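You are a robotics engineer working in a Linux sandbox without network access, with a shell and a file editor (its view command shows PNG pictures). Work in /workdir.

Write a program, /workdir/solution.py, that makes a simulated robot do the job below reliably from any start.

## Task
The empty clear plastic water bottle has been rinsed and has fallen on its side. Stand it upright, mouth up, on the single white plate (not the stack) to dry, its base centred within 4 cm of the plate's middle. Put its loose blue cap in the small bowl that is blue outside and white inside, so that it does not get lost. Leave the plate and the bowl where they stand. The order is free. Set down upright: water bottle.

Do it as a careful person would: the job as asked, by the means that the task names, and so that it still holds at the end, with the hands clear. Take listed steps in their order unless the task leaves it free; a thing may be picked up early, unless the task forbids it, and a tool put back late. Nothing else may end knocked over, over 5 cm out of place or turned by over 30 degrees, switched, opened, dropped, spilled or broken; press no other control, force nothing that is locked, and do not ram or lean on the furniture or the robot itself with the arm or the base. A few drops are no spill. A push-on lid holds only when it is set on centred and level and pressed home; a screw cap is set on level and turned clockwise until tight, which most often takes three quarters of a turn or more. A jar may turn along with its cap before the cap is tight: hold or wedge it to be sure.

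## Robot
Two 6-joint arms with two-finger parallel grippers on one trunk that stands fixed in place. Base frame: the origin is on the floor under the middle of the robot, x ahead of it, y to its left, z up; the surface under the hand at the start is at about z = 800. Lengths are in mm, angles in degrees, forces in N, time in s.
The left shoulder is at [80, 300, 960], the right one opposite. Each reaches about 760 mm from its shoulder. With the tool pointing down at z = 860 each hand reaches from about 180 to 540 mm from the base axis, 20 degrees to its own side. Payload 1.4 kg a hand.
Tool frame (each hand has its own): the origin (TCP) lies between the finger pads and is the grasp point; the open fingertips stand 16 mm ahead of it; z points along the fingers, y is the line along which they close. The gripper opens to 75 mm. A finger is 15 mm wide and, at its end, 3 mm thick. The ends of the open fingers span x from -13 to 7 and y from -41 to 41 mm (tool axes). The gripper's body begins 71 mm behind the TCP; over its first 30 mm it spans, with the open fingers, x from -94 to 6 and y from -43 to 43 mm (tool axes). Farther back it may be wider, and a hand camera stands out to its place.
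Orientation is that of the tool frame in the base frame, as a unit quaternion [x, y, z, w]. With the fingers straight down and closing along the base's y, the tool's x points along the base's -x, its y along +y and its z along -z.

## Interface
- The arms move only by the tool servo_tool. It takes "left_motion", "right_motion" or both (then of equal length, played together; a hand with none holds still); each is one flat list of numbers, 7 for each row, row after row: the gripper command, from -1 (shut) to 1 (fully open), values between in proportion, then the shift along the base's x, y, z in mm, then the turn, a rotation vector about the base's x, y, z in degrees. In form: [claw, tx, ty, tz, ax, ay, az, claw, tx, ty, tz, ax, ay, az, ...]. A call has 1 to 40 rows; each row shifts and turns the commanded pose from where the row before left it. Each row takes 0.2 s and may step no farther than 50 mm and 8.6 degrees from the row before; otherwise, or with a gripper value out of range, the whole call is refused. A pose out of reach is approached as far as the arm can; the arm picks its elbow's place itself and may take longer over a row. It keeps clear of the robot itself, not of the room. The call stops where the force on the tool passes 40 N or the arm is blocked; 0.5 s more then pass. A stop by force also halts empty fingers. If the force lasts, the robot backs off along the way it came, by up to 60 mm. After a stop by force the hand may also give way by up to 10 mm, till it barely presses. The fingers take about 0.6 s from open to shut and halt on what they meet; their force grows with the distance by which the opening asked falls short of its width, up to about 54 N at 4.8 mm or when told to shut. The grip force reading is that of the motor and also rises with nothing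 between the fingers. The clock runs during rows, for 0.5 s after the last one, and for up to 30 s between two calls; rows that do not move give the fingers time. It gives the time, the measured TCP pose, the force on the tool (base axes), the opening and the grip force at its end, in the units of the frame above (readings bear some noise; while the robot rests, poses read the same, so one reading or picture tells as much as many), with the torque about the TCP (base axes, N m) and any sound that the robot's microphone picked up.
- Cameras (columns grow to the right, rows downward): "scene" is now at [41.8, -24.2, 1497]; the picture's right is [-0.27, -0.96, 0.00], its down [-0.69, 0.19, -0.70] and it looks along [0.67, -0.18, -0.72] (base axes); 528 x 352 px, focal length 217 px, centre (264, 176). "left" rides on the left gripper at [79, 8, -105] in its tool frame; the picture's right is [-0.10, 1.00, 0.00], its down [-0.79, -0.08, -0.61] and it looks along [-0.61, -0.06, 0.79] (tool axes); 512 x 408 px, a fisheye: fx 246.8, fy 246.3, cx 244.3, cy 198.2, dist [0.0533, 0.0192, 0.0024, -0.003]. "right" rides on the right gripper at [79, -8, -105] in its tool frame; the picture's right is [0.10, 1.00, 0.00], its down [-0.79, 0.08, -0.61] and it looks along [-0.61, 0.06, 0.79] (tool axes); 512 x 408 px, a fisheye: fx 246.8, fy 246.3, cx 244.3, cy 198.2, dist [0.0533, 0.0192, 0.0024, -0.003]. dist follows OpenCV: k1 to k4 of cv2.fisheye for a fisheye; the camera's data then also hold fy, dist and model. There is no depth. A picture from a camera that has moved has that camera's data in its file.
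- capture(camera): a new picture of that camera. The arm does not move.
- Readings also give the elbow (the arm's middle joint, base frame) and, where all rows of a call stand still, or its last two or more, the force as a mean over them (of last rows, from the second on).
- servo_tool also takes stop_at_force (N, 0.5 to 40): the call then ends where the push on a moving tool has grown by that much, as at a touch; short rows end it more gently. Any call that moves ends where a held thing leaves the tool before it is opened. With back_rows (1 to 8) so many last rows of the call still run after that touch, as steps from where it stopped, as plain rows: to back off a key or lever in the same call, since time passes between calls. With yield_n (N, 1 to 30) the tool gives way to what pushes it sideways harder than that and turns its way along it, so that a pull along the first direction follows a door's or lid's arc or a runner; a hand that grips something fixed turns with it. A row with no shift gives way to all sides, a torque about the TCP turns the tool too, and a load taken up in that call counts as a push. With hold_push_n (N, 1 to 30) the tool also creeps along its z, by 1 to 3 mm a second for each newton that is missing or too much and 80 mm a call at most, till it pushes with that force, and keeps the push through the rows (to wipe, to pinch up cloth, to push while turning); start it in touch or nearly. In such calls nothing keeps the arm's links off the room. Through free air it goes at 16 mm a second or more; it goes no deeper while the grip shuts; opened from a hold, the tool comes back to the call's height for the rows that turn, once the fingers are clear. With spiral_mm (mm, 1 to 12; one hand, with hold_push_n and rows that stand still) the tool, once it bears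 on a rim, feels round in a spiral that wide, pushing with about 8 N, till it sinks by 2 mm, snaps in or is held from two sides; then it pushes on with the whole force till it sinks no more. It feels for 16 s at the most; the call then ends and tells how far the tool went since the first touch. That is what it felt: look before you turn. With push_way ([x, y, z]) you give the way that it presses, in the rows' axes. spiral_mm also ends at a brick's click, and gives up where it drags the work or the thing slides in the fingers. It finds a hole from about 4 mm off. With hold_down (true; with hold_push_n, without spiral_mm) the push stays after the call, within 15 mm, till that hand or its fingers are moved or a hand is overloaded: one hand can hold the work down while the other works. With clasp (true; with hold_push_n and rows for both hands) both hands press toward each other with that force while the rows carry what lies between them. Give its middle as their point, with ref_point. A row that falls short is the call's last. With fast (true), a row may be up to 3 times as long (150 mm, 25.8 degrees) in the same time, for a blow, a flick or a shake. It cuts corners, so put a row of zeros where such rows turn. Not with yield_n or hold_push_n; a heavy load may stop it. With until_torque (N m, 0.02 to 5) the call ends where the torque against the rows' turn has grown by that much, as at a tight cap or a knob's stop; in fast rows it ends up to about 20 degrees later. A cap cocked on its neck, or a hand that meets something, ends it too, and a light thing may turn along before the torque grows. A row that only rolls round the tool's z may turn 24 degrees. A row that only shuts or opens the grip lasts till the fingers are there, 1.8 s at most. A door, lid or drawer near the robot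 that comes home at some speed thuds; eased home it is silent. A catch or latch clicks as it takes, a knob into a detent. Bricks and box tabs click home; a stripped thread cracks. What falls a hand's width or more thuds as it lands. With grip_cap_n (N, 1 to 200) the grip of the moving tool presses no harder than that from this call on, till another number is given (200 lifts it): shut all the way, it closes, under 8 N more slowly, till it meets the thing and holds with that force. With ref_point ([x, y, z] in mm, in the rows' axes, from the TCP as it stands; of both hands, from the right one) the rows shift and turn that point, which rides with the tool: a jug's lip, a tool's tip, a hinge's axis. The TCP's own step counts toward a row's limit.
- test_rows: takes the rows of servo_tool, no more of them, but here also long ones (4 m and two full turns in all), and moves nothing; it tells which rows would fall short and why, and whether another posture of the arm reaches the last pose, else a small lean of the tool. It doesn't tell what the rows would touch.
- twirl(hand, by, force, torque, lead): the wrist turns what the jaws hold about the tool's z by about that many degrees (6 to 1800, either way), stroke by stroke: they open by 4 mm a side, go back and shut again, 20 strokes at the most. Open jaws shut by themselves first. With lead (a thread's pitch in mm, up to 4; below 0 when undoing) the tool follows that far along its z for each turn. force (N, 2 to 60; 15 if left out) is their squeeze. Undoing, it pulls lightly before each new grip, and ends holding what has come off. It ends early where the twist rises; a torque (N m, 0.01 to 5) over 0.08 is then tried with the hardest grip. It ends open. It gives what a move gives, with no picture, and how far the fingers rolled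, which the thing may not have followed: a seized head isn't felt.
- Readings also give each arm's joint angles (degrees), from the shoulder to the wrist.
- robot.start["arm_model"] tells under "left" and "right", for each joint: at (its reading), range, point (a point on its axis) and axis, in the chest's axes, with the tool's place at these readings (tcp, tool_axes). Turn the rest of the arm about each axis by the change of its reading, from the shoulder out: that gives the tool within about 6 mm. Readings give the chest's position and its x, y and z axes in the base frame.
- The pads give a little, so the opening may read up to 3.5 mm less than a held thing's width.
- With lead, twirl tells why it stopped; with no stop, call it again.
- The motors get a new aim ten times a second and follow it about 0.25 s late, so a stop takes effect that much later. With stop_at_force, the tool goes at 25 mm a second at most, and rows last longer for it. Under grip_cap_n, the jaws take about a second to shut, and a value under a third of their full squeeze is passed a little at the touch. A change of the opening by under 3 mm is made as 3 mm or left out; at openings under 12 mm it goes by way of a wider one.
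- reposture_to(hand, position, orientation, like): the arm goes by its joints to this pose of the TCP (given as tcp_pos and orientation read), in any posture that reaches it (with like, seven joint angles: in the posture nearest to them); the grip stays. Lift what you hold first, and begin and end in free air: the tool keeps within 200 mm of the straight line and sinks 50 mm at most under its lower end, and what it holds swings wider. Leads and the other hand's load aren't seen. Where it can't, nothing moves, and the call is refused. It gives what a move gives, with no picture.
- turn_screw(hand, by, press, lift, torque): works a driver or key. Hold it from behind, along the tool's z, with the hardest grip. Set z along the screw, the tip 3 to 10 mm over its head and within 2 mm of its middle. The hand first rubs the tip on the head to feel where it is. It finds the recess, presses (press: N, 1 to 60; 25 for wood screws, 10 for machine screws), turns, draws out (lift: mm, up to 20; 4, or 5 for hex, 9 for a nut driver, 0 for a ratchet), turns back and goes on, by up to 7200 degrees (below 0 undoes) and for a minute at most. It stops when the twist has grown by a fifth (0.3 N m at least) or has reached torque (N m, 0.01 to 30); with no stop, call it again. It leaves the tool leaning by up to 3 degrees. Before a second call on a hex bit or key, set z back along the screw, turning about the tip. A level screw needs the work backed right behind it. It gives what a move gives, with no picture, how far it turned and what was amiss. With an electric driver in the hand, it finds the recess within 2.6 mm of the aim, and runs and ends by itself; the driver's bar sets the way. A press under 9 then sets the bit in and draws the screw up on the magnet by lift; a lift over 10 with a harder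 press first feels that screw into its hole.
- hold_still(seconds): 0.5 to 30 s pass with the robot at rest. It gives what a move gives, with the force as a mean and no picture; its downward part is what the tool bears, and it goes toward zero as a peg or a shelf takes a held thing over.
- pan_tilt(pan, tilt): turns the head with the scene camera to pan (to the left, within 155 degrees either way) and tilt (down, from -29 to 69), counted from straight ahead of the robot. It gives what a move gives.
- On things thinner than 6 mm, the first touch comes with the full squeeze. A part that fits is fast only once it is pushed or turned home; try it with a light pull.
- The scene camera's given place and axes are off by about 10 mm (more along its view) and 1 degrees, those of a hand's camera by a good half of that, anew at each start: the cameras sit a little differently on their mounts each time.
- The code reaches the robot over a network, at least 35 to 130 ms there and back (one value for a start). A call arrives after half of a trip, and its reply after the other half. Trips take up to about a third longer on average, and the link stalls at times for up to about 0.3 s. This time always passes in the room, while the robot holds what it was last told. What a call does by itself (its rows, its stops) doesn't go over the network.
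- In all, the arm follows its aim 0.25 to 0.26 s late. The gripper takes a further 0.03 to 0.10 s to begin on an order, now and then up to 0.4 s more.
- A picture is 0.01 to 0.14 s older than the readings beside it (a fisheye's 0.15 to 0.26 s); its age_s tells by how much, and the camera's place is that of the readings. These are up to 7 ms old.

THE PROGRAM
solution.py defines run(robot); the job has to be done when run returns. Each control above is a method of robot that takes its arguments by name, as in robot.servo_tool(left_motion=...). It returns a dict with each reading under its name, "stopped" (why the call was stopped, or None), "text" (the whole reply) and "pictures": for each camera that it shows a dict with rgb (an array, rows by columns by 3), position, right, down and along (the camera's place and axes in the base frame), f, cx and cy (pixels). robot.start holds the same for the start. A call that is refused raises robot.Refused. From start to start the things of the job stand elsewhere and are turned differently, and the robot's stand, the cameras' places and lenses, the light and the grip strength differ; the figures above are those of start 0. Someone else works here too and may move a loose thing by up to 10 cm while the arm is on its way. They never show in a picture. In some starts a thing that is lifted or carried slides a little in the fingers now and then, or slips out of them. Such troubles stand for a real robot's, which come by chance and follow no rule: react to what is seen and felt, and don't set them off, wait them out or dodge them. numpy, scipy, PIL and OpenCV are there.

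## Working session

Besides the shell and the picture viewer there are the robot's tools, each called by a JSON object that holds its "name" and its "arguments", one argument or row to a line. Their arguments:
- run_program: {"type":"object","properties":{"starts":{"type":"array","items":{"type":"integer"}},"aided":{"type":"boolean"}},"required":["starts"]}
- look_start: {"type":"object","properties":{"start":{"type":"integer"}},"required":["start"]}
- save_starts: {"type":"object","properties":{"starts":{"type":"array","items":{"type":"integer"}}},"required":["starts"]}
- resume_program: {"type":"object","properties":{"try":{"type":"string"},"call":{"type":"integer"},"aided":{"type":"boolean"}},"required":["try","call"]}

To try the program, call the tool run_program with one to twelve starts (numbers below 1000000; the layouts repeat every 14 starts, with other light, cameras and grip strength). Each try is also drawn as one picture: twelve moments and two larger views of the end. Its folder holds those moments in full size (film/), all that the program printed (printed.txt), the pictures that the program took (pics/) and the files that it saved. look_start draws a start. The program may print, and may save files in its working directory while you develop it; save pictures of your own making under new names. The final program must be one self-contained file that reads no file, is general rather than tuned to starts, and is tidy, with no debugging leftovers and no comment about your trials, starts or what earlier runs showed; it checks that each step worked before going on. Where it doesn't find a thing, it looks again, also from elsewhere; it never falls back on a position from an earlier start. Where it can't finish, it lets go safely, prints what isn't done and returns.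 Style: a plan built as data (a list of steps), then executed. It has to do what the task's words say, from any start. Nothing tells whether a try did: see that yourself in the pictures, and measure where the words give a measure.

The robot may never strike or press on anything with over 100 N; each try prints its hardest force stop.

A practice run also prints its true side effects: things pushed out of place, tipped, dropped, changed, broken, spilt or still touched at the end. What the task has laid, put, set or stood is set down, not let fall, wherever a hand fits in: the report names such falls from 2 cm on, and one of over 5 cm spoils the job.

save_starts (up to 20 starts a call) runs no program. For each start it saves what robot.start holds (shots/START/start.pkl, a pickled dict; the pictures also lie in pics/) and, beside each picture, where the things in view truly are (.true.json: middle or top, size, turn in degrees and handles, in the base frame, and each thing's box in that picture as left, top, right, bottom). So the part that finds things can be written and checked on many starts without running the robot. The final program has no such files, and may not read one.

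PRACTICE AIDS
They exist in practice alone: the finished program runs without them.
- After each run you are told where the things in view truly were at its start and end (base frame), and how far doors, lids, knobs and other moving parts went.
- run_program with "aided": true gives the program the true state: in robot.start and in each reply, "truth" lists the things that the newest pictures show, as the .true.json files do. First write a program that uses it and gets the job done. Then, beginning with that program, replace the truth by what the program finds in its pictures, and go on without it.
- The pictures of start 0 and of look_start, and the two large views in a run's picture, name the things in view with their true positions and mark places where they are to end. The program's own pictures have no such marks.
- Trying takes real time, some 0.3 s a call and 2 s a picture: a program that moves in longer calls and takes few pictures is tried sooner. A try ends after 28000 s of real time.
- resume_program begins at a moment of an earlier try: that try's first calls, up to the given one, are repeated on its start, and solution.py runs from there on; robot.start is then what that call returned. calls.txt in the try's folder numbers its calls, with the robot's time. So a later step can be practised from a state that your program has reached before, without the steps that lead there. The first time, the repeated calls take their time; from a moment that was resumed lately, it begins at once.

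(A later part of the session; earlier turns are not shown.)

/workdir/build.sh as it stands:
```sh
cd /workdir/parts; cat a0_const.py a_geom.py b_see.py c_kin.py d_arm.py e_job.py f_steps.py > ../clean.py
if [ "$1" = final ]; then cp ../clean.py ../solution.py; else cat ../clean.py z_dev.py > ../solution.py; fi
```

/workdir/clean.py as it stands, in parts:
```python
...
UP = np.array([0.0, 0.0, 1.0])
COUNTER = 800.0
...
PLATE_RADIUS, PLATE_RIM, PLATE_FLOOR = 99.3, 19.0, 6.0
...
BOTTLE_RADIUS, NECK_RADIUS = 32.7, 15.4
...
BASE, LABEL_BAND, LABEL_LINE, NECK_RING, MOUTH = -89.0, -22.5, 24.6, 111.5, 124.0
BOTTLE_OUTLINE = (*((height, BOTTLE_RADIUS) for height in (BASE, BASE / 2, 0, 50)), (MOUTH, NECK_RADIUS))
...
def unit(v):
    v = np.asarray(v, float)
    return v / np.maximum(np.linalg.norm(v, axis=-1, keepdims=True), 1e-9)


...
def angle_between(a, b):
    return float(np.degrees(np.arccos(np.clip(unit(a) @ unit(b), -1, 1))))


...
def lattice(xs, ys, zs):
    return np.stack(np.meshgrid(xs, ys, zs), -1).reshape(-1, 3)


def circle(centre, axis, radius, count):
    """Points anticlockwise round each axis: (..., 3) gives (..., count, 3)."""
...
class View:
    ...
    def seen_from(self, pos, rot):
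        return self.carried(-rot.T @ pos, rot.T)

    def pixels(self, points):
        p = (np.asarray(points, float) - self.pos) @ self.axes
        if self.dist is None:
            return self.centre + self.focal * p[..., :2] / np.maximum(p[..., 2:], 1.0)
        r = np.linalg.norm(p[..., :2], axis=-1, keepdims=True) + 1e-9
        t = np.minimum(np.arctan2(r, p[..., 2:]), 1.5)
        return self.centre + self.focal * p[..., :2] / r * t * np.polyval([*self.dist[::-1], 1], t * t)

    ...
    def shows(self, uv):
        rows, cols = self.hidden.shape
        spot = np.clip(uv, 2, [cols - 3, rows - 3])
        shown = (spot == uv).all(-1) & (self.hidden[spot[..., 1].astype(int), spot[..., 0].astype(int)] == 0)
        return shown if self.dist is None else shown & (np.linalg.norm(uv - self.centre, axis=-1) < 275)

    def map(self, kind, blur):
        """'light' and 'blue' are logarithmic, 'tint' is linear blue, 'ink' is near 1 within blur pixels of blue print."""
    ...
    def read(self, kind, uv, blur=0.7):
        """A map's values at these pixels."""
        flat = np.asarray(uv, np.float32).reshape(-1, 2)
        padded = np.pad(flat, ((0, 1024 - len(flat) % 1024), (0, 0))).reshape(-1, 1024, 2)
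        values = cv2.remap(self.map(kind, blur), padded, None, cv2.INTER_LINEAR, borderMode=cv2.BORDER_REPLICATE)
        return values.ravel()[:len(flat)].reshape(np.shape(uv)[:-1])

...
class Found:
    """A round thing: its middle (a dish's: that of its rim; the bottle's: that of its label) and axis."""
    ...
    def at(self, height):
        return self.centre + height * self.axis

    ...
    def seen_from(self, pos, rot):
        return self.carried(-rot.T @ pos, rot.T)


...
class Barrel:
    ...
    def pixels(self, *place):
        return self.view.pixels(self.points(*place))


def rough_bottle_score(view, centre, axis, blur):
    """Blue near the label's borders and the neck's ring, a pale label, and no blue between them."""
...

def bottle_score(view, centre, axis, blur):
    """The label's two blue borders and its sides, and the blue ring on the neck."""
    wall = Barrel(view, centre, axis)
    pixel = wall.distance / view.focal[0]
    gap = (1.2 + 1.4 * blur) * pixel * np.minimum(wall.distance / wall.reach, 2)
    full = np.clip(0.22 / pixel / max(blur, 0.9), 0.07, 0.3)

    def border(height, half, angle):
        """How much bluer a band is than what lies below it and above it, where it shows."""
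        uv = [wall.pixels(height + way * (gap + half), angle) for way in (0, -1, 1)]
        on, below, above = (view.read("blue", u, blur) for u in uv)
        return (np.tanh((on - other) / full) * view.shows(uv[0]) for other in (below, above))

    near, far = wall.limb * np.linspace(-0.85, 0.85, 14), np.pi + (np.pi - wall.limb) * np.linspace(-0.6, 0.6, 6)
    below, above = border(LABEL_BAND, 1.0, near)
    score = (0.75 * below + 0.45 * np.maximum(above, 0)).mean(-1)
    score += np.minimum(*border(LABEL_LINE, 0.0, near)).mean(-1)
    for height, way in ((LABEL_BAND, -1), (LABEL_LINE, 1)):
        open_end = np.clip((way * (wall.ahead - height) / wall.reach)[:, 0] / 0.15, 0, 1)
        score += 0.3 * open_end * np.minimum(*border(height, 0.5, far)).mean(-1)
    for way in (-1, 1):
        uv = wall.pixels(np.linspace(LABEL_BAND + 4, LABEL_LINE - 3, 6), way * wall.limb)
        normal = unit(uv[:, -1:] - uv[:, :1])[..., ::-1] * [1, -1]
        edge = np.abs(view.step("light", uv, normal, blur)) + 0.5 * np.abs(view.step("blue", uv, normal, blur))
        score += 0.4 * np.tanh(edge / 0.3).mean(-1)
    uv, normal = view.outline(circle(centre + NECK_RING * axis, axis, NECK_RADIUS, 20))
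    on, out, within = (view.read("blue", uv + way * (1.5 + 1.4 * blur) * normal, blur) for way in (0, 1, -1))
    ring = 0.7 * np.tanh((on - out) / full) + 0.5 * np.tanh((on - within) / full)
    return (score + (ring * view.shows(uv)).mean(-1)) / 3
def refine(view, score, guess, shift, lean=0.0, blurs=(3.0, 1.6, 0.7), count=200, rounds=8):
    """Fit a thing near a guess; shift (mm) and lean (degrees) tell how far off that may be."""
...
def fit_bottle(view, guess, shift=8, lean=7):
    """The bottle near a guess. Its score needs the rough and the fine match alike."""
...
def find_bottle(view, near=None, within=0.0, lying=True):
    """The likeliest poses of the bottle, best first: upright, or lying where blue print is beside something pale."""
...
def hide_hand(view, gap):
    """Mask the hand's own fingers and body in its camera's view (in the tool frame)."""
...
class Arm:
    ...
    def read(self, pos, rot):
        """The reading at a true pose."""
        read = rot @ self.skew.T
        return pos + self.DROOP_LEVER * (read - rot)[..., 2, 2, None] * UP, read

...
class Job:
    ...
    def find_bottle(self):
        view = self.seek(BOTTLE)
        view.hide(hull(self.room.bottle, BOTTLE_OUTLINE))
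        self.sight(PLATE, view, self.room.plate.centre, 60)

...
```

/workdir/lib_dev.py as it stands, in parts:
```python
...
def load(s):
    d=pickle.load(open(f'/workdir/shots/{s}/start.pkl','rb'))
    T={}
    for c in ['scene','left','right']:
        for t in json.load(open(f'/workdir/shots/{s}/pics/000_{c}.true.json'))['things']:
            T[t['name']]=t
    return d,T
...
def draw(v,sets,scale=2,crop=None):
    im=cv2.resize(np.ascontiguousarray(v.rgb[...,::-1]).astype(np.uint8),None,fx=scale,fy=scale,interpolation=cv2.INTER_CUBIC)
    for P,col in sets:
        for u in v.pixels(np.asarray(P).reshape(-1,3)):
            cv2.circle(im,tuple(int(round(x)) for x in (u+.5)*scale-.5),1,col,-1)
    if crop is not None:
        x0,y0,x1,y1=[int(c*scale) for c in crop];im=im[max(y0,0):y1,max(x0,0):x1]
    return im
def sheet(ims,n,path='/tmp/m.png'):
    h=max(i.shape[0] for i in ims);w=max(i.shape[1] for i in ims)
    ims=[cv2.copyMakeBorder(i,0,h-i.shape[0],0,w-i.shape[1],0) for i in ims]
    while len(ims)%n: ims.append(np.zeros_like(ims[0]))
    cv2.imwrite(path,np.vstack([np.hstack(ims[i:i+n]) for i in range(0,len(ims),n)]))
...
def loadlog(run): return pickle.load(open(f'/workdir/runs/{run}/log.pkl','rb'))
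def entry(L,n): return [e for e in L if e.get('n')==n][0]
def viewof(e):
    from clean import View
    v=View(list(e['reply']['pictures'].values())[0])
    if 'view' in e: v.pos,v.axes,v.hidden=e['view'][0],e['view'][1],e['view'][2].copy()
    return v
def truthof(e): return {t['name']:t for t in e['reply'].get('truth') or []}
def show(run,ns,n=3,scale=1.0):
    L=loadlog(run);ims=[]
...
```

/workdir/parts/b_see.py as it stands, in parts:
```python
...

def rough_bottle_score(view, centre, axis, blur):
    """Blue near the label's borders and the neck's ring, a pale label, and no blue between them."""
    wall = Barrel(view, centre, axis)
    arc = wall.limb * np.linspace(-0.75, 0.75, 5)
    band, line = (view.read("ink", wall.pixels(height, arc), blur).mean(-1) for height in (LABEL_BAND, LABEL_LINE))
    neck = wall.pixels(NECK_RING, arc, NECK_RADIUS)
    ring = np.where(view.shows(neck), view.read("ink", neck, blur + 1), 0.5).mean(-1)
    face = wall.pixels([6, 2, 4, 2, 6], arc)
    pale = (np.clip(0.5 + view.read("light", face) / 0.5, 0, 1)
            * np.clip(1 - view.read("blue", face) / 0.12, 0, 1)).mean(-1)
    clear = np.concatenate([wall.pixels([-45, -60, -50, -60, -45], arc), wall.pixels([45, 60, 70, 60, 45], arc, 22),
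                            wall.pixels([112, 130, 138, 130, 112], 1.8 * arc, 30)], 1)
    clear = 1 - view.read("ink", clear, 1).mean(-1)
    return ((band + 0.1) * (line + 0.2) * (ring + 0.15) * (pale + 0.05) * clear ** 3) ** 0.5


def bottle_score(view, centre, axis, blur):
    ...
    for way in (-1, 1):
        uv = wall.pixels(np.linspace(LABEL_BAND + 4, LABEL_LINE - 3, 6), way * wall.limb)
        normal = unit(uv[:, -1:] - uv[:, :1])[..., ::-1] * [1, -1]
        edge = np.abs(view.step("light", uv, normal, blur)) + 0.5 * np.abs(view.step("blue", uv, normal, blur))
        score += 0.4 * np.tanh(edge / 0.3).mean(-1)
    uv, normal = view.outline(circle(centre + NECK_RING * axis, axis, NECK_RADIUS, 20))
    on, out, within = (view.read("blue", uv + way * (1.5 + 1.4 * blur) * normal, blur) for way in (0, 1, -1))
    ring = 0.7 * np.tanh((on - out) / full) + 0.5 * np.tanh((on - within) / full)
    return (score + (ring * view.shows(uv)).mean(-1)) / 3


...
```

View /tmp/m.png

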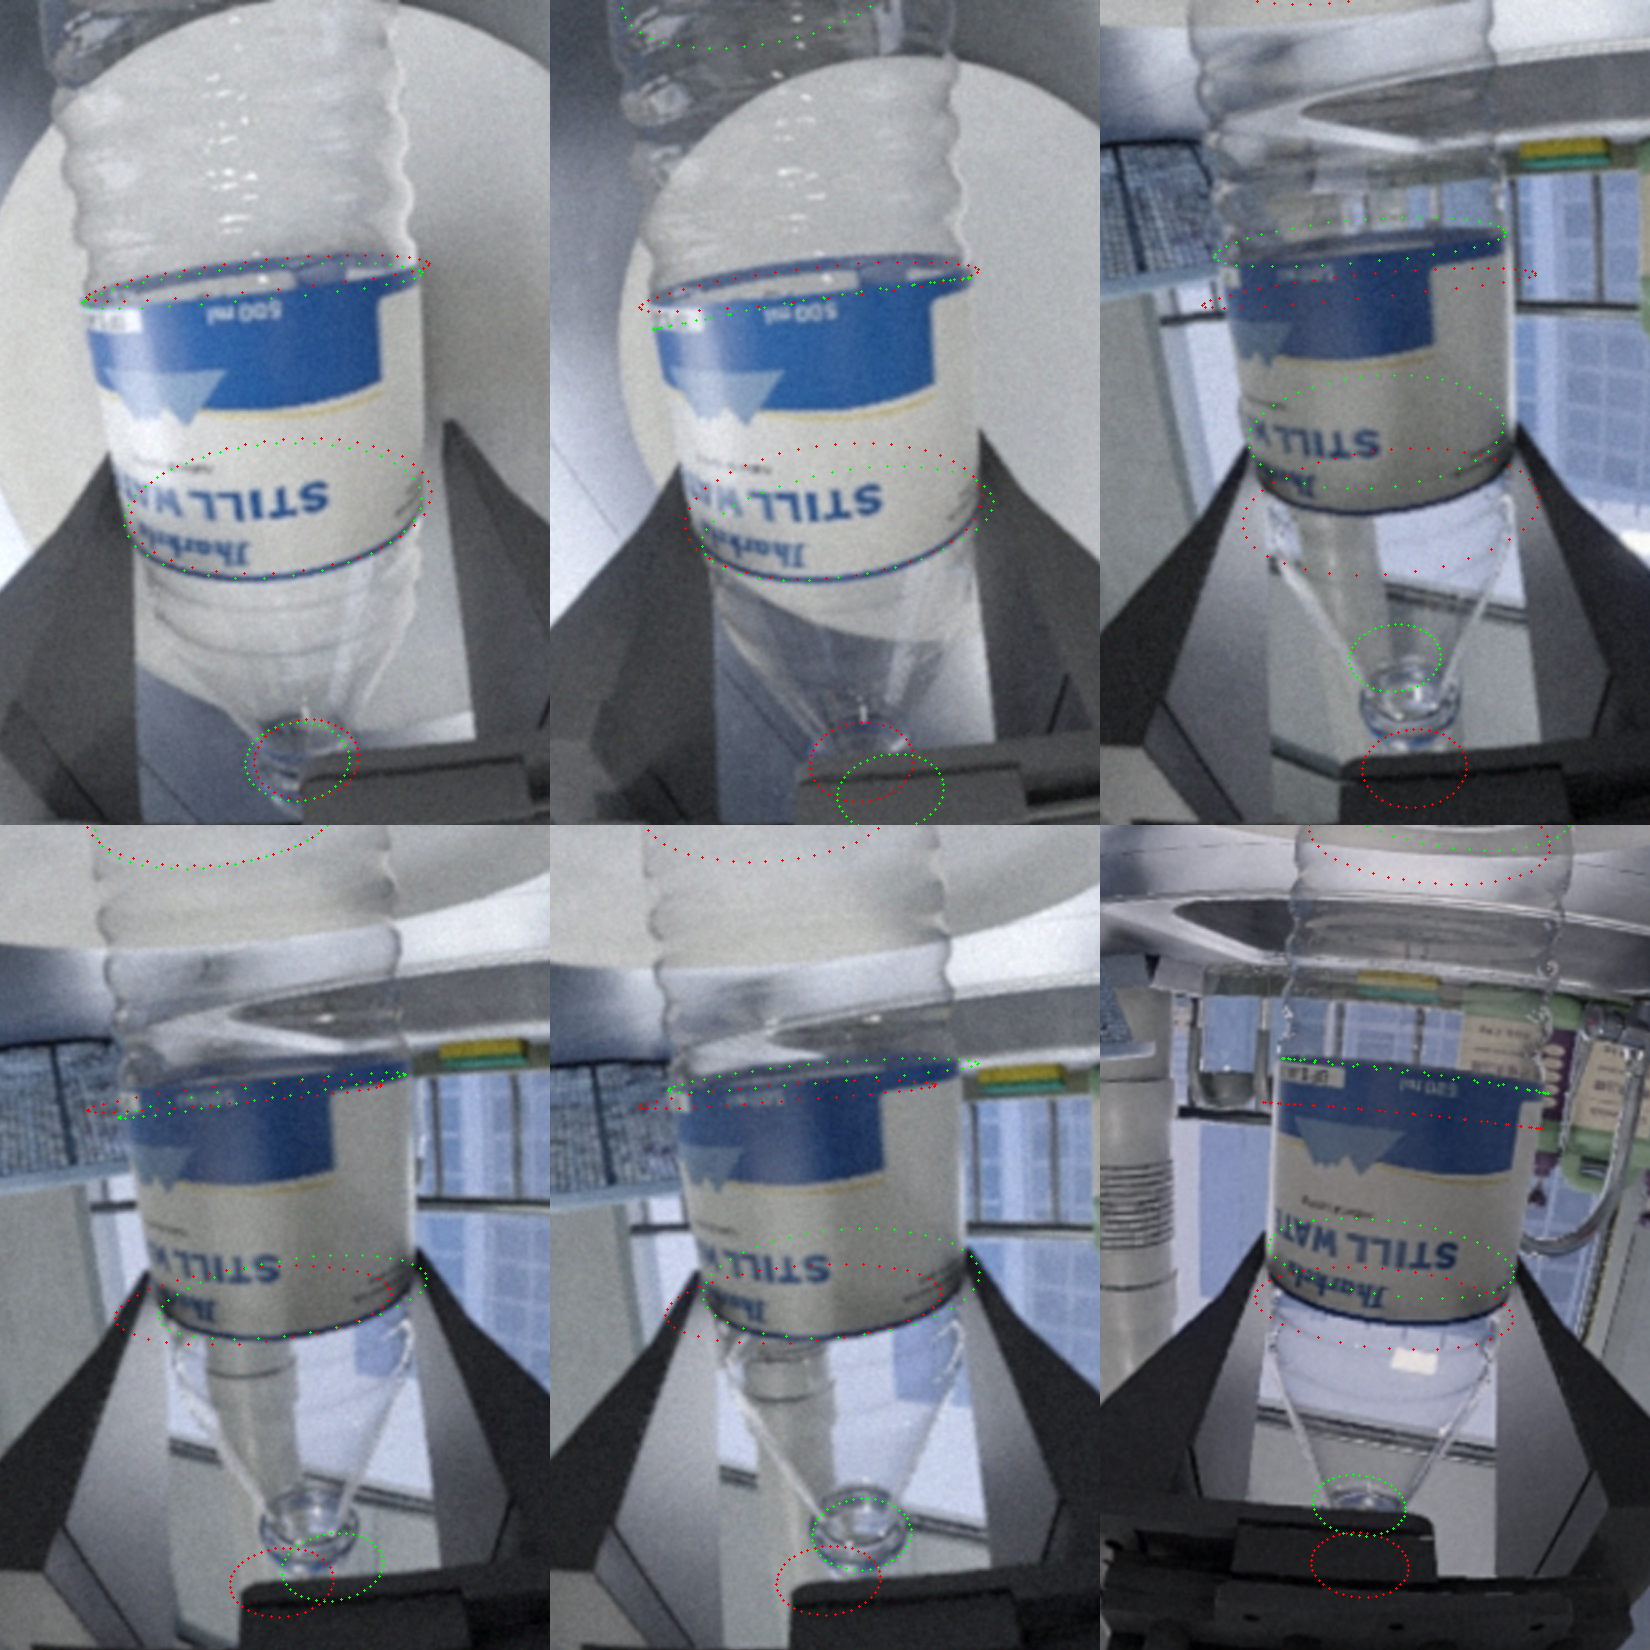

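```bash
cd /workdir && cat > /tmp/h2.py <<'E'
import sys;sys.path.insert(0,'/workdir')
from lib_dev import *
from clean import *
np.set_printoptions(precision=1,suppress=True,linewidth=200)
def rings(b): return np.vstack([circle(b.at(h),b.axis,r,24) for h,r in ((LABEL_BAND,BOTTLE_RADIUS),(LABEL_LINE,BOTTLE_RADIUS),(NECK_RING,NECK_RADIUS),(BASE,28))])
ims=[]
for a in sys.argv[1:]:
  run,ns=a.split(':');L=loadlog(run)
  for n in map(int,ns.split(',')):
    e=entry(L,n);v=viewof(e);t=truthof(e)['water bottle']
    fits=find_bottle(v,np.array(t['centre']),150)
    for f in fits[:4]: print(run,n,round(f.score,2),f.at(17.5)-t['centre'],round(angle_between(f.axis,UP),1),t['tilt'],'raw',bottle_score(v,f.centre[None],f.axis[None],0.7).round(2),rough_bottle_score(v,f.centre[None],f.axis[None],1).round(2))
    ax=unit(fits[0].axis*[1,1,0])*np.sin(np.radians(t['tilt']))+UP*np.cos(np.radians(t['tilt']))
    g=fit_bottle(v,Found(np.array(t['centre'])-17.5*ax,ax),8,4);f=g
    print('  from truth',round(f.score,2),f.at(17.5)-t['centre'],round(angle_between(f.axis,UP),1),'raw',bottle_score(v,f.centre[None],f.axis[None],0.7)[0],rough_bottle_score(v,f.centre[None],f.axis[None],1)[0])
    u=v.pixels(g.at(17.5));ims.append(draw(v,[(rings(fits[0]),(0,0,255)),(rings(g),(0,255,0))],3.5,(max(u[0]-110,0),max(u[1]-70,0),max(u[0]-110,0)+220,max(u[1]-70,0)+140)))
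sheet(ims,2)
E
python3 /tmp/h2.py 010_start35:32,74,76,150 010_start29:40,42
```

```text
010_start35 32 0.11 [54.7 22.2 58.3] 15.5 106 raw [0.3] [0.2]
010_start35 32 0.06 [-5.5 19.8 -7.3] 106.7 106 raw [0.1] [0.3]
010_start35 32 0.04 [-28.7  47.8   2.8] 94.0 106 raw [0.1] [0.3]
010_start35 32 0.04 [-31.7  36.7   9.4] 61.0 106 raw [0.1] [0.2]
  from truth 0.02 [-2.5  0.7 -0.7] 105.0 raw 0.12810590604364816 0.10795586
010_start35 74 0.4 [ 36.  -13.3 -46.2] 95.5 106 raw [0.4] [0.6]
010_start35 74 0.37 [ 17.6  -3.8 -23.4] 101.6 106 raw [0.4] [0.5]
010_start35 74 0.37 [ 14.9  -2.9 -20.1] 102.1 106 raw [0.4] [0.5]
010_start35 74 0.18 [-16.9   1.  -28.6] 92.7 106 raw [0.2] [0.4]
  from truth 0.37 [ 16.4  -3.6 -22. ] 101.8 raw 0.4253880338620601 0.52363473
010_start35 76 0.11 [55.6 20.1 45.6] 15.0 106 raw [0.2] [0.3]
010_start35 76 0.06 [-26.8  48.8   0.7] 70.3 106 raw [0.1] [0.3]
010_start35 76 0.05 [-29.2   4.2 -21. ] 101.6 106 raw [0.1] [0.3]
010_start35 76 0.04 [-13.3  41.7  -3. ] 92.3 106 raw [0.1] [0.2]
  from truth 0.03 [ 2.3 -1.5 -0.2] 106.2 raw 0.12906462485904535 0.11972431
010_start35 150 0.29 [ 1.2  4.  -4.3] 1.7 0 raw [0.4] [0.5]
010_start35 150 0.29 [ 0.3  4.3 -3.1] 1.4 0 raw [0.4] [0.5]
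010_start35 150 0.13 [ 16.7  -2.2 -92.2] 128.6 0 raw [0.3] [0.3]
010_start35 150 0.1 [-12.1   8.9 -70.9] 103.9 0 raw [0.2] [0.4]
  from truth 0.29 [ 0.6  4.2 -3.5] 1.5 raw 0.36755569339151223 0.46742934
010_start29 40 0.47 [ 21.1 -22.7 -35.3] 97.9 103 raw [0.5] [0.6]
010_start29 40 0.47 [ 15.  -19.  -26.7] 99.5 103 raw [0.5] [0.6]
010_start29 40 0.47 [ 16.6 -19.6 -28.1] 99.3 103 raw [0.5] [0.6]
010_start29 40 0.14 [-10.9   5.4  49.2] 6.0 103 raw [0.2] [0.3]
  from truth 0.47 [ 14.9 -18.9 -26.4] 99.5 raw 0.46538990396894747 0.60786307
010_start29 42 0.05 [ 6.4 -4.1 39.1] 8.7 103 raw [0.2] [0.2]
010_start29 42 0.05 [-33.7  32.3   3.7] 77.7 103 raw [0.1] [0.3]
010_start29 42 0.05 [-39.5 -12.9 -18.5] 94.1 103 raw [0.1] [0.2]
010_start29 42 0.04 [-19.7  20.1   5.9] 66.5 103 raw [0.1] [0.2]
  from truth 0.04 [ 23.4   9.6 -20.9] 104.8 raw 0.1278838018576304 0.19514315
```

View /tmp/m.png

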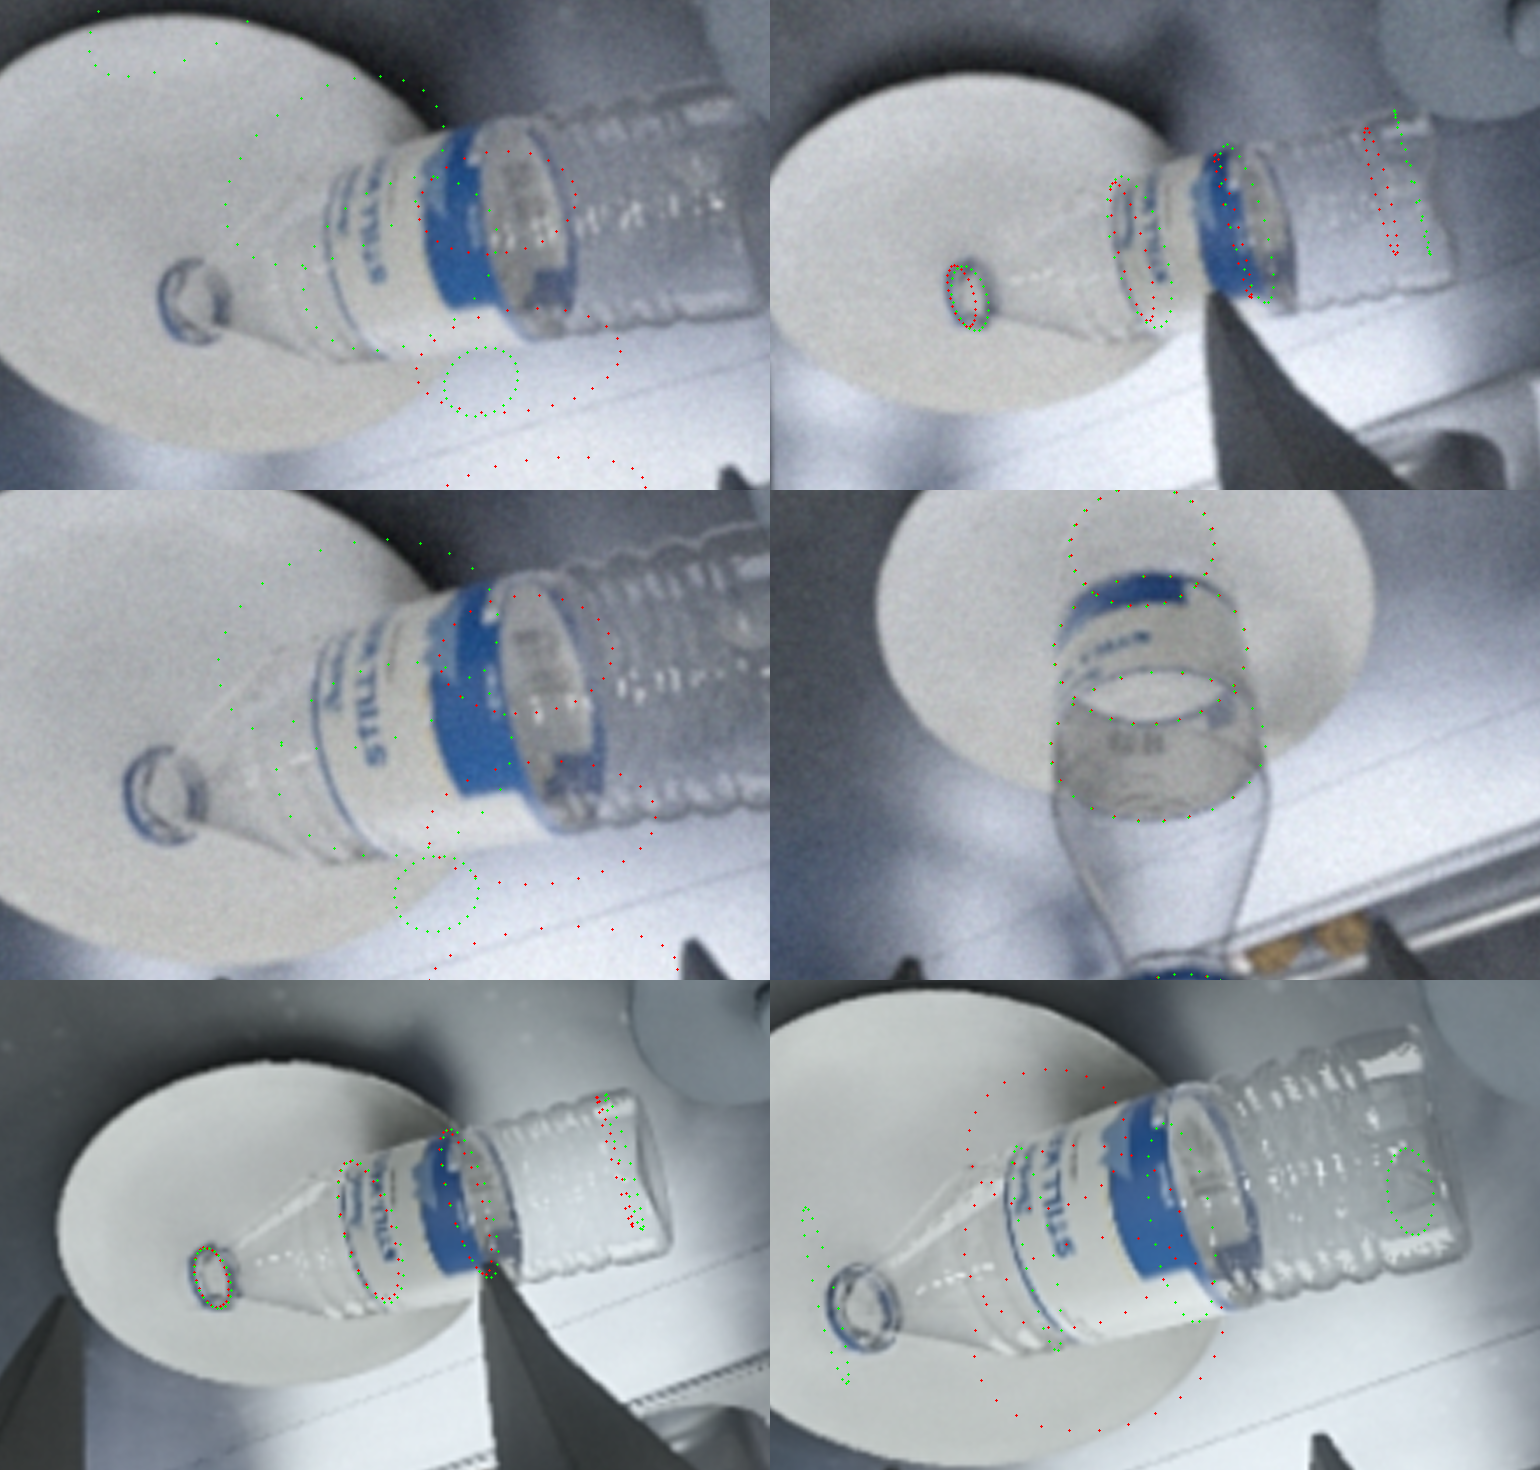

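```bash
cd /workdir && cp -r parts parts_v2 && python3 - <<'E'
import re
s=open('lib_dev.py').read()
s=s.replace("""    if 'view' in e: v.pos,v.axes,v.hidden=e['view'][0],e['view'][1],e['view'][2].copy()
""","""    if 'view' in e:
        from clean import hide_hand
        v.pos,v.axes=e['view'][0],e['view'][1];hide_hand(v.seen_from(*e['pose']),e['last'][e['kw']['camera']+'_finger_gap'])
""")
open('lib_dev.py','w').write(s)
E
cat > /tmp/mkset.py <<'E'
import sys,glob;sys.path.insert(0,'/workdir')
from lib_dev import *
from clean import *
free,held=[],[]
for path in sorted(glob.glob('/workdir/runs/0*/log.pkl')):
    run=path.split('/')[-2]
    if int(run[:3])<8: continue
    L=loadlog(run);looks=[e for e in L if 'view' in e];T={}
    for i,e in enumerate(looks):
        t=truthof(e).get('water bottle')
        if not t: continue
        k=dict(run=run,n=e['n'],tag=e['tag'],reply=dict(pictures=e['reply']['pictures']),view=e['view'][:2],pose=e['pose'],last=e['last'],kw=e['kw'],truth=t,room=e['room'],load=e['load'],plate=truthof(e).get('side plate'))
        if e['load']: k['ref']=free[-1];held.append(k)
        elif 'bottle' in e['tag']: free.append(k)
pickle.dump((free,held),open('/tmp/set.pkl','wb'));print(len(free),len(held))
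import collections;print(collections.Counter(k['tag'] for k in free))
E
python3 /tmp/mkset.py
```

```text
235 136
Counter({'bottle_is_on_plate/seek/view_of': 78, 'grasp_bottle': 60, 'find_bottle/seek/view_of': 47, 'grasp_bottle/pick_bottle': 39, 'bring_bottle_round/pick_bottle': 9, 'bring_bottle_round/find_bottle/seek/view_of': 2})
```

```bash
cd /workdir && cat > /tmp/ev.py <<'E'
import sys,time,os;os.environ['OMP_NUM_THREADS']='1';sys.path.insert(0,'/workdir')
from lib_dev import *
from clean import *
from multiprocessing import Pool
cv2.setNumThreads(1)
np.set_printoptions(precision=1,suppress=True,linewidth=200)
free,held=pickle.load(open('/tmp/set.pkl','rb'))
def job(i):
    e=free[i];v=viewof(e);t=e['truth'];c=np.array(t['centre']);rng=np.random.default_rng(i)
    if 'seek' in e['tag']:
        up=e['tag'].startswith('bottle_is')
        fits=find_bottle(v,np.array(e['plate']['centre']) if up else c,PLATE_RADIUS if up else 150,lying=not up)
        kind='check' if up else 'find'
        if up and t['tilt']>20: return 'nobottle',e['run'],e['n'],fits[0].score if fits else 0,0,0,0,0
    else:
        g=Found(**e['room']['bottle']);hd=unit(g.axis*[1,1,0]);ax=hd*np.sin(np.radians(t['tilt']))+UP*np.cos(np.radians(t['tilt']))
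        off=np.array([*(g.at(17.5)-c)[:2],0]).clip(-10,10)
        fits=[fit_bottle(v,Found(c+off-17.5*ax+rng.normal(0,4,3),ax+np.radians(rng.normal(0,2.5,3))))];kind='track'
    f=fits[0];err=f.at(17.5)-c
    false=max([x.score for x in fits if np.linalg.norm(x.at(17.5)-c)>60 or x.axis@f.axis<0.8]+[0])
    return kind,e['run'],e['n'],f.score,err[2],angle_between(f.axis,UP)-t['tilt'],np.linalg.norm(err[:2]),false
if __name__=='__main__':
    t=time.time()
    idx=[i for i,e in enumerate(free) if len(sys.argv)<2 or any(w in e['tag'] for w in sys.argv[1:])]
    with Pool(2) as p: R=p.map(job,idx)
    for kind in ('nobottle','check','find','track'):
        r=[x for x in R if x[0]==kind]
        if not r: continue
        a=np.array([x[3:] for x in r])
        if kind=='nobottle': print(kind,len(r),np.sort(a[:,0])[-5:].round(2).tolist());continue
        ok=a[:,0]>0.2
        print(kind,len(r),'score q',np.quantile(a[ok,0],[0,.05,.5]).round(2).tolist(),'z %.1f+-%.1f tilt %.1f+-%.1f xy %.1f'%(a[ok,1].mean(),a[ok,1].std(),a[ok,2].mean(),a[ok,2].std(),a[ok,3].mean()),'false',np.sort(a[:,4])[-4:].round(2).tolist())
        for x in r:
            if x[3]<0.36 or abs(x[4])>8 or abs(x[5])>3.5: print('   ',x[1],x[2],'%.2f z %.1f tilt %.1f xy %.1f'%x[3:7])
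    print(round(time.time()-t),'s')
E
python3 /tmp/ev.py
```

```text
nobottle 35 [0.08, 0.08, 0.1, 0.1, 0.13]
check 43 score q [0.6, 0.62, 0.74] z -1.7+-3.2 tilt 1.0+-0.5 xy 6.1 false [0.45, 0.46, 0.56, 0.57]
    008_start1 79 0.79 z 8.8 tilt 1.2 xy 11.2
    008_start6 64 0.82 z 11.3 tilt 0.5 xy 10.1
find 49 score q [0.24, 0.3, 0.57] z -4.0+-10.5 tilt -0.6+-2.6 xy 7.1 false [0.22, 0.23, 0.26, 0.4]
    009_start21 34 0.47 z -24.9 tilt -4.4 xy 15.0
    010_start29 35 0.17 z -7.0 tilt -10.3 xy 26.1
    010_start29 37 0.70 z 0.9 tilt 3.9 xy 6.1
    010_start29 40 0.47 z -35.3 tilt -5.1 xy 31.0
    010_start35 32 0.45 z -22.0 tilt -3.9 xy 14.2
    010_start35 44 0.46 z -19.8 tilt -3.9 xy 17.3
    010_start35 56 0.46 z -21.8 tilt -4.1 xy 15.9
    010_start35 69 0.10 z 0.6 tilt -39.5 xy 58.4
    010_start35 74 0.40 z -46.2 tilt -10.5 xy 38.4
    010_start35 150 0.29 z -4.3 tilt 1.7 xy 4.2
    010_start35 152 0.24 z -15.0 tilt 8.7 xy 7.1
    010_start35 154 0.29 z -2.1 tilt 0.8 xy 3.4
    010_start35 157 0.05 z -0.0 tilt 8.7 xy 46.1
    010_start35 162 0.33 z -0.7 tilt 1.2 xy 3.3
track 108 score q [0.39, 0.51, 0.71] z 1.4+-2.7 tilt -0.1+-0.8 xy 5.7 false [0.0, 0.0, 0.0, 0.0]
    008_start1 43 0.14 z -2.9 tilt 10.3 xy 18.3
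    009_start20 49 0.83 z 9.0 tilt -0.1 xy 5.5
    009_start20 52 0.84 z 8.1 tilt 0.2 xy 4.1
    010_start35 172 0.39 z 10.4 tilt 6.0 xy 16.9
61 s
```

```bash
cd /workdir && python3 - <<'E'
s=open('parts/b_see.py').read()
s=s.replace('''def rough_bottle_score(view, centre, axis, blur):''','''def off_counter(centre, axis):
    """A penalty for poses of the bottle that would sink into the counter or float over it."""
    heights, radii = np.transpose(BOTTLE_OUTLINE)
    lowest = centre[:, 2:] + heights * axis[:, 2:] - radii * np.linalg.norm(axis[:, :2], axis=1, keepdims=True)
    return 0.0006 * np.square(np.minimum(lowest.min(1) - COUNTER - 3, 16))


def rough_bottle_score(view, centre, axis, blur):''')
s=s.replace("return (score + (ring * view.shows(uv)).mean(-1)) / 3","return (score + (ring * view.shows(uv)).mean(-1)) / 3 - off_counter(centre, axis)")
s=s.replace("* clear ** 3) ** 0.5","* clear ** 3) ** 0.5 - off_counter(centre, axis)")
open('parts/b_see.py','w').write(s)
E
sh build.sh; python3 /tmp/ev.py
```

```text
nobottle 35 [0.07, 0.07, 0.09, 0.09, 0.1]
check 43 score q [0.6, 0.62, 0.73] z -1.7+-3.2 tilt 1.0+-0.5 xy 6.1 false [0.41, 0.42, 0.55, 0.56]
    008_start1 79 0.71 z 8.8 tilt 1.4 xy 11.3
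    008_start6 64 0.70 z 11.3 tilt 0.5 xy 10.1
find 49 score q [0.24, 0.29, 0.56] z -0.3+-2.9 tilt -0.2+-1.0 xy 5.1 false [0.22, 0.22, 0.23, 0.26]
    010_start29 35 0.17 z -6.3 tilt -10.8 xy 27.0
    010_start29 40 0.31 z -3.4 tilt -0.4 xy 8.1
    010_start35 69 0.06 z -6.1 tilt -19.3 xy 72.6
    010_start35 74 0.27 z -11.5 tilt -2.8 xy 9.8
    010_start35 150 0.29 z -3.2 tilt 1.4 xy 4.5
    010_start35 152 0.24 z -2.1 tilt 0.8 xy 4.3
    010_start35 154 0.29 z -2.6 tilt 1.1 xy 3.0
    010_start35 157 0.07 z -63.6 tilt 82.0 xy 28.8
    010_start35 162 0.33 z -2.5 tilt 1.4 xy 2.1
track 108 score q [0.21, 0.5, 0.7] z 1.2+-2.3 tilt -0.1+-1.0 xy 5.6 false [0.0, 0.0, 0.0, 0.0]
    008_start1 43 0.12 z 1.8 tilt 0.5 xy 6.3
    009_start20 49 0.80 z 8.1 tilt -0.3 xy 5.8
    010_start35 169 0.30 z 6.8 tilt 3.3 xy 3.9
    010_start35 172 0.21 z 2.6 tilt 8.4 xy 11.2
66 s
```

```bash
cd /workdir && cat > /tmp/h3.py <<'E'
import sys,inspect;sys.path.insert(0,'/workdir')
from lib_dev import *
import clean
from clean import *
np.set_printoptions(precision=2,suppress=True,linewidth=200)
free,held=pickle.load(open('/tmp/set.pkl','rb'))
def rings(b): return np.vstack([circle(b.at(h),b.axis,r,24) for h,r in ((LABEL_BAND,BOTTLE_RADIUS),(LABEL_LINE,BOTTLE_RADIUS),(NECK_RING,NECK_RADIUS),(BASE,28))])
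src=inspect.getsource(clean.rough_bottle_score).replace('    return','    print("   rough band line ring pale clear",band,line,ring,pale,clear)\n    return').replace('def rough_bottle_score','def R')
src+=inspect.getsource(clean.bottle_score).replace('def bottle_score','def B').replace('    score += np.minimum(*border(LABEL_LINE','    print("   band",score,end=" ")\n    score += np.minimum(*border(LABEL_LINE').replace('    for height, way in ((LABEL_BAND','    print("+line",score,end=" ")\n    for height, way in ((LABEL_BAND').replace('    for way in (-1, 1):','    print("+far",score,end=" ")\n    for way in (-1, 1):').replace('    return (score','    print("+sides",score,"ring",(ring*view.shows(uv)).mean(-1))\n    return (score')
exec(src)
ims=[]
for a in sys.argv[1:]:
  run,ns=a.split(':')
  for n in map(int,ns.split(',')):
    e=[k for k in free if k['run']==run and k['n']==n][0];v=viewof(e);t=e['truth'];c=np.array(t['centre'])
    hd=np.array([0,-1.,0]) if not e['room']['bottle'] else unit(e['room']['bottle']['axis']*[1,1,0]);ax=hd*np.sin(np.radians(t['tilt']))+UP*np.cos(np.radians(t['tilt']))
    f=max((refine(v,bottle_score,Found(c-17.5*ax+d,ax),6,2,(3,1.6,0.7),400,10) for d in lattice([-8,8],[-8,8],[0])),key=lambda f:f.score)
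    print(run,n,round(f.score,2),f.at(17.5)-c,round(angle_between(f.axis,UP),1),t['tilt']);R(v,f.centre[None],f.axis[None],1);B(v,f.centre[None],f.axis[None],0.7)
    u=v.pixels(f.at(27.5));x,y=max(u[0]-105,0),max(u[1]-100,0);ims.append(draw(v,[(rings(f),(0,255,0))],2.6,(x,y,x+210,y+200)))
sheet(ims,3)
E
python3 /tmp/h3.py 010_start35:32,74,76,150,152,169,172 010_start29:40 008_start1:43
```

```text
010_start35 32 0.42 [ 1.94  6.02 -0.07] 105.9 106
   rough band line ring pale clear [0.62] [0.26] [0.82] [1.] [0.99]
   band [0.5] +line [0.58] +far [0.6] +sides [0.96] ring [0.31]
010_start35 74 0.38 [-3.75  3.52 -6.12] 104.1 106
   rough band line ring pale clear [0.75] [0.07] [0.86] [0.74] [1.]
   band [0.64] +line [0.59] +far [0.58] +sides [0.83] ring [0.32]
010_start35 76 0.43 [3.36 5.4  1.2 ] 105.7 106
   rough band line ring pale clear [0.71] [0.42] [0.89] [1.] [1.]
   band [0.47] +line [0.61] +far [0.65] +sides [0.99] ring [0.3]
010_start35 150 0.37 [ 0.75  4.17 -3.7 ] 1.5 0
   rough band line ring pale clear [0.6] [0.07] [1.] [1.] [0.99]
   band [0.36] +line [0.38] +far [0.38] +sides [0.65] ring [0.46]
010_start35 152 0.35 [ 0.    4.39 -1.8 ] 0.6 0
   rough band line ring pale clear [0.62] [0.06] [0.99] [0.81] [0.99]
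   band [0.35] +line [0.39] +far [0.39] +sides [0.69] ring [0.35]
010_start35 169 0.51 [-21.1   10.02   5.77] 0.5 0
   rough band line ring pale clear [0.8] [0.69] [0.97] [0.84] [0.92]
   band [0.52] +line [0.75] +far [0.75] +sides [1.32] ring [0.37]
010_start35 172 0.32 [-16.07  10.57  -5.07] 2.2 0
   rough band line ring pale clear [0.33] [0.61] [0.5] [0.22] [0.86]
   band [0.26] +line [0.37] +far [0.37] +sides [0.96] ring [0.]
010_start29 40 0.41 [-9.82 -7.09 -4.59] 101.4 103
   rough band line ring pale clear [0.74] [0.1] [0.87] [0.54] [1.]
   band [0.51] +line [0.44] +far [0.49] +sides [0.82] ring [0.41]
008_start1 43 0.28 [-2.53  5.63  1.75] 103.3 103
   rough band line ring pale clear [0.43] [0.13] [1.] [0.59] [0.8]
   band [0.07] +line [0.07] +far [0.15] +sides [0.65] ring [0.21]
```

View /tmp/m.png

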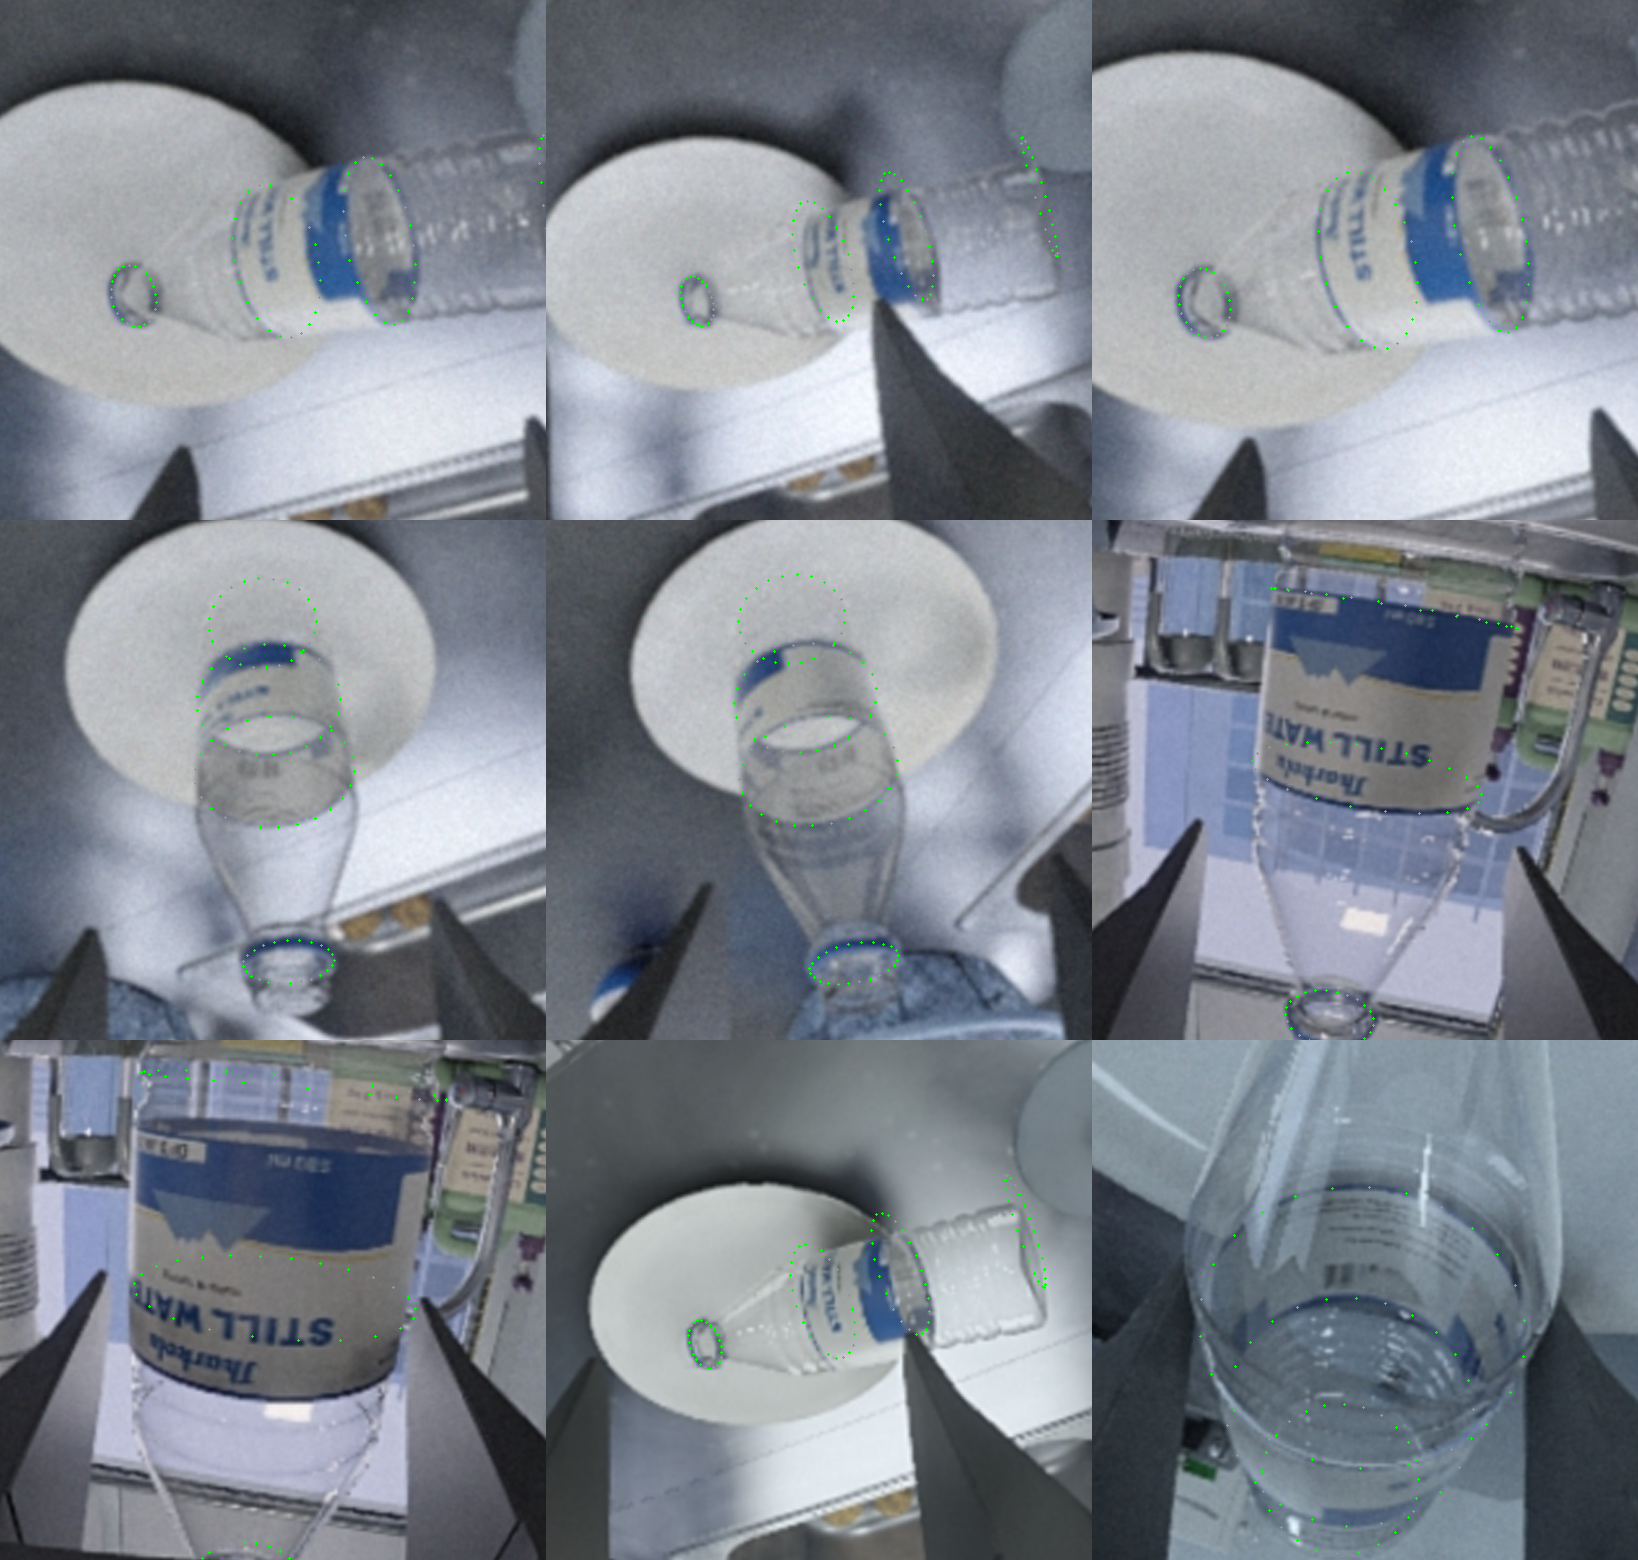

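```bash
cd /workdir && cat > /tmp/h4.py <<'E'
import sys,inspect;sys.path.insert(0,'/workdir')
from lib_dev import *
import clean
from clean import *
clean.off_counter=lambda c,a:0
np.set_printoptions(precision=1,suppress=True,linewidth=200)
def rings(b): return np.vstack([circle(b.at(h),b.axis,r,40) for h,r in ((LABEL_BAND,BOTTLE_RADIUS),(LABEL_LINE,BOTTLE_RADIUS),(NECK_RING,NECK_RADIUS),(BASE,28))])
L=loadlog('010_start35');ims=[]
for n in (166,169,172):
    e=entry(L,n);v=viewof(e);t=truthof(e)['water bottle'];c=np.array(t['centre'])
    fs=sorted((refine(v,bottle_score,Found(c-17.5*UP+d,UP),6,2,(3,1.6,0.7),300,8) for d in lattice([-20,-10,0,10],[0,10],[-8,0,8])),key=lambda f:-f.score)
    print(n,e['pose'][0],e['last']['right_tcp_pos'],e['last']['right_joint angles'],e['reply']['pictures']['right'].get('age_s'))
    for f in fs[:5]: print('  ',round(f.score,2),f.at(17.5)-c,round(angle_between(f.axis,UP),1),f.seen_from(*e['pose']).at(22))
    ims.append(draw(v,[(rings(fs[0]),(0,255,0))],2.5,(130,0,350,330)))
sheet(ims,3)
E
python3 /tmp/h4.py
```

```text
166 [416.9   0.6 937.4] [416.9, 0.6, 953.5] [43.9, 9.4, 0.0, 139.6, -48.3, 102.3, 6.4] 0.234
   0.63 [-13.9   7.1   0.7] 0.2 [ -6.3  11.7 102.3]
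   0.63 [-14.1   7.1   0.6] 0.1 [ -6.2  11.8 102.2]
   0.63 [-14.    7.1   0.7] 0.2 [ -6.2  11.8 102.2]
   0.63 [-13.9   7.1   0.7] 0.2 [ -6.2  11.8 102.3]
   0.63 [-13.9   7.    0.7] 0.1 [ -6.2  11.7 102.2]
169 [441.4  74.7 940. ] [441.4, 74.7, 946.5] [60.7, 36.1, 0.0, 98.2, -18.8, 160.1, 30.6] 0.237
   0.55 [-20.2   9.9   6.4] 0.4 [ 7.7  1.9 49.9]
   0.55 [-20.3   9.8   6.3] 0.6 [ 7.8  1.8 49.8]
   0.55 [-20.3   9.6   6.2] 0.7 [ 7.8  1.6 49.9]
   0.54 [-19.9   9.7   6.5] 0.4 [ 7.5  1.8 50.2]
   0.54 [-19.8   9.9   6.5] 0.6 [ 7.5  2.  50.2]
172 [483.4  68.  924. ] [483.4, 68.0, 931.0] [55.5, 40.1, 0.0, 93.2, -17.3, 154.7, 33.2] 0.245
   0.43 [-13.3  10.1  10.3] 5.6 [-6.2  2.5 10.6]
   0.43 [-13.1  10.2  10.6] 6.0 [-6.5  2.6 10.7]
   0.43 [-12.9   9.9  10.5] 5.4 [-6.5  2.3 11. ]
   0.43 [-11.6  11.8  11.3] 6.9 [-7.4  4.6 11.6]
   0.42 [-11.7  11.8  11.2] 6.9 [-7.3  4.6 11.6]
```

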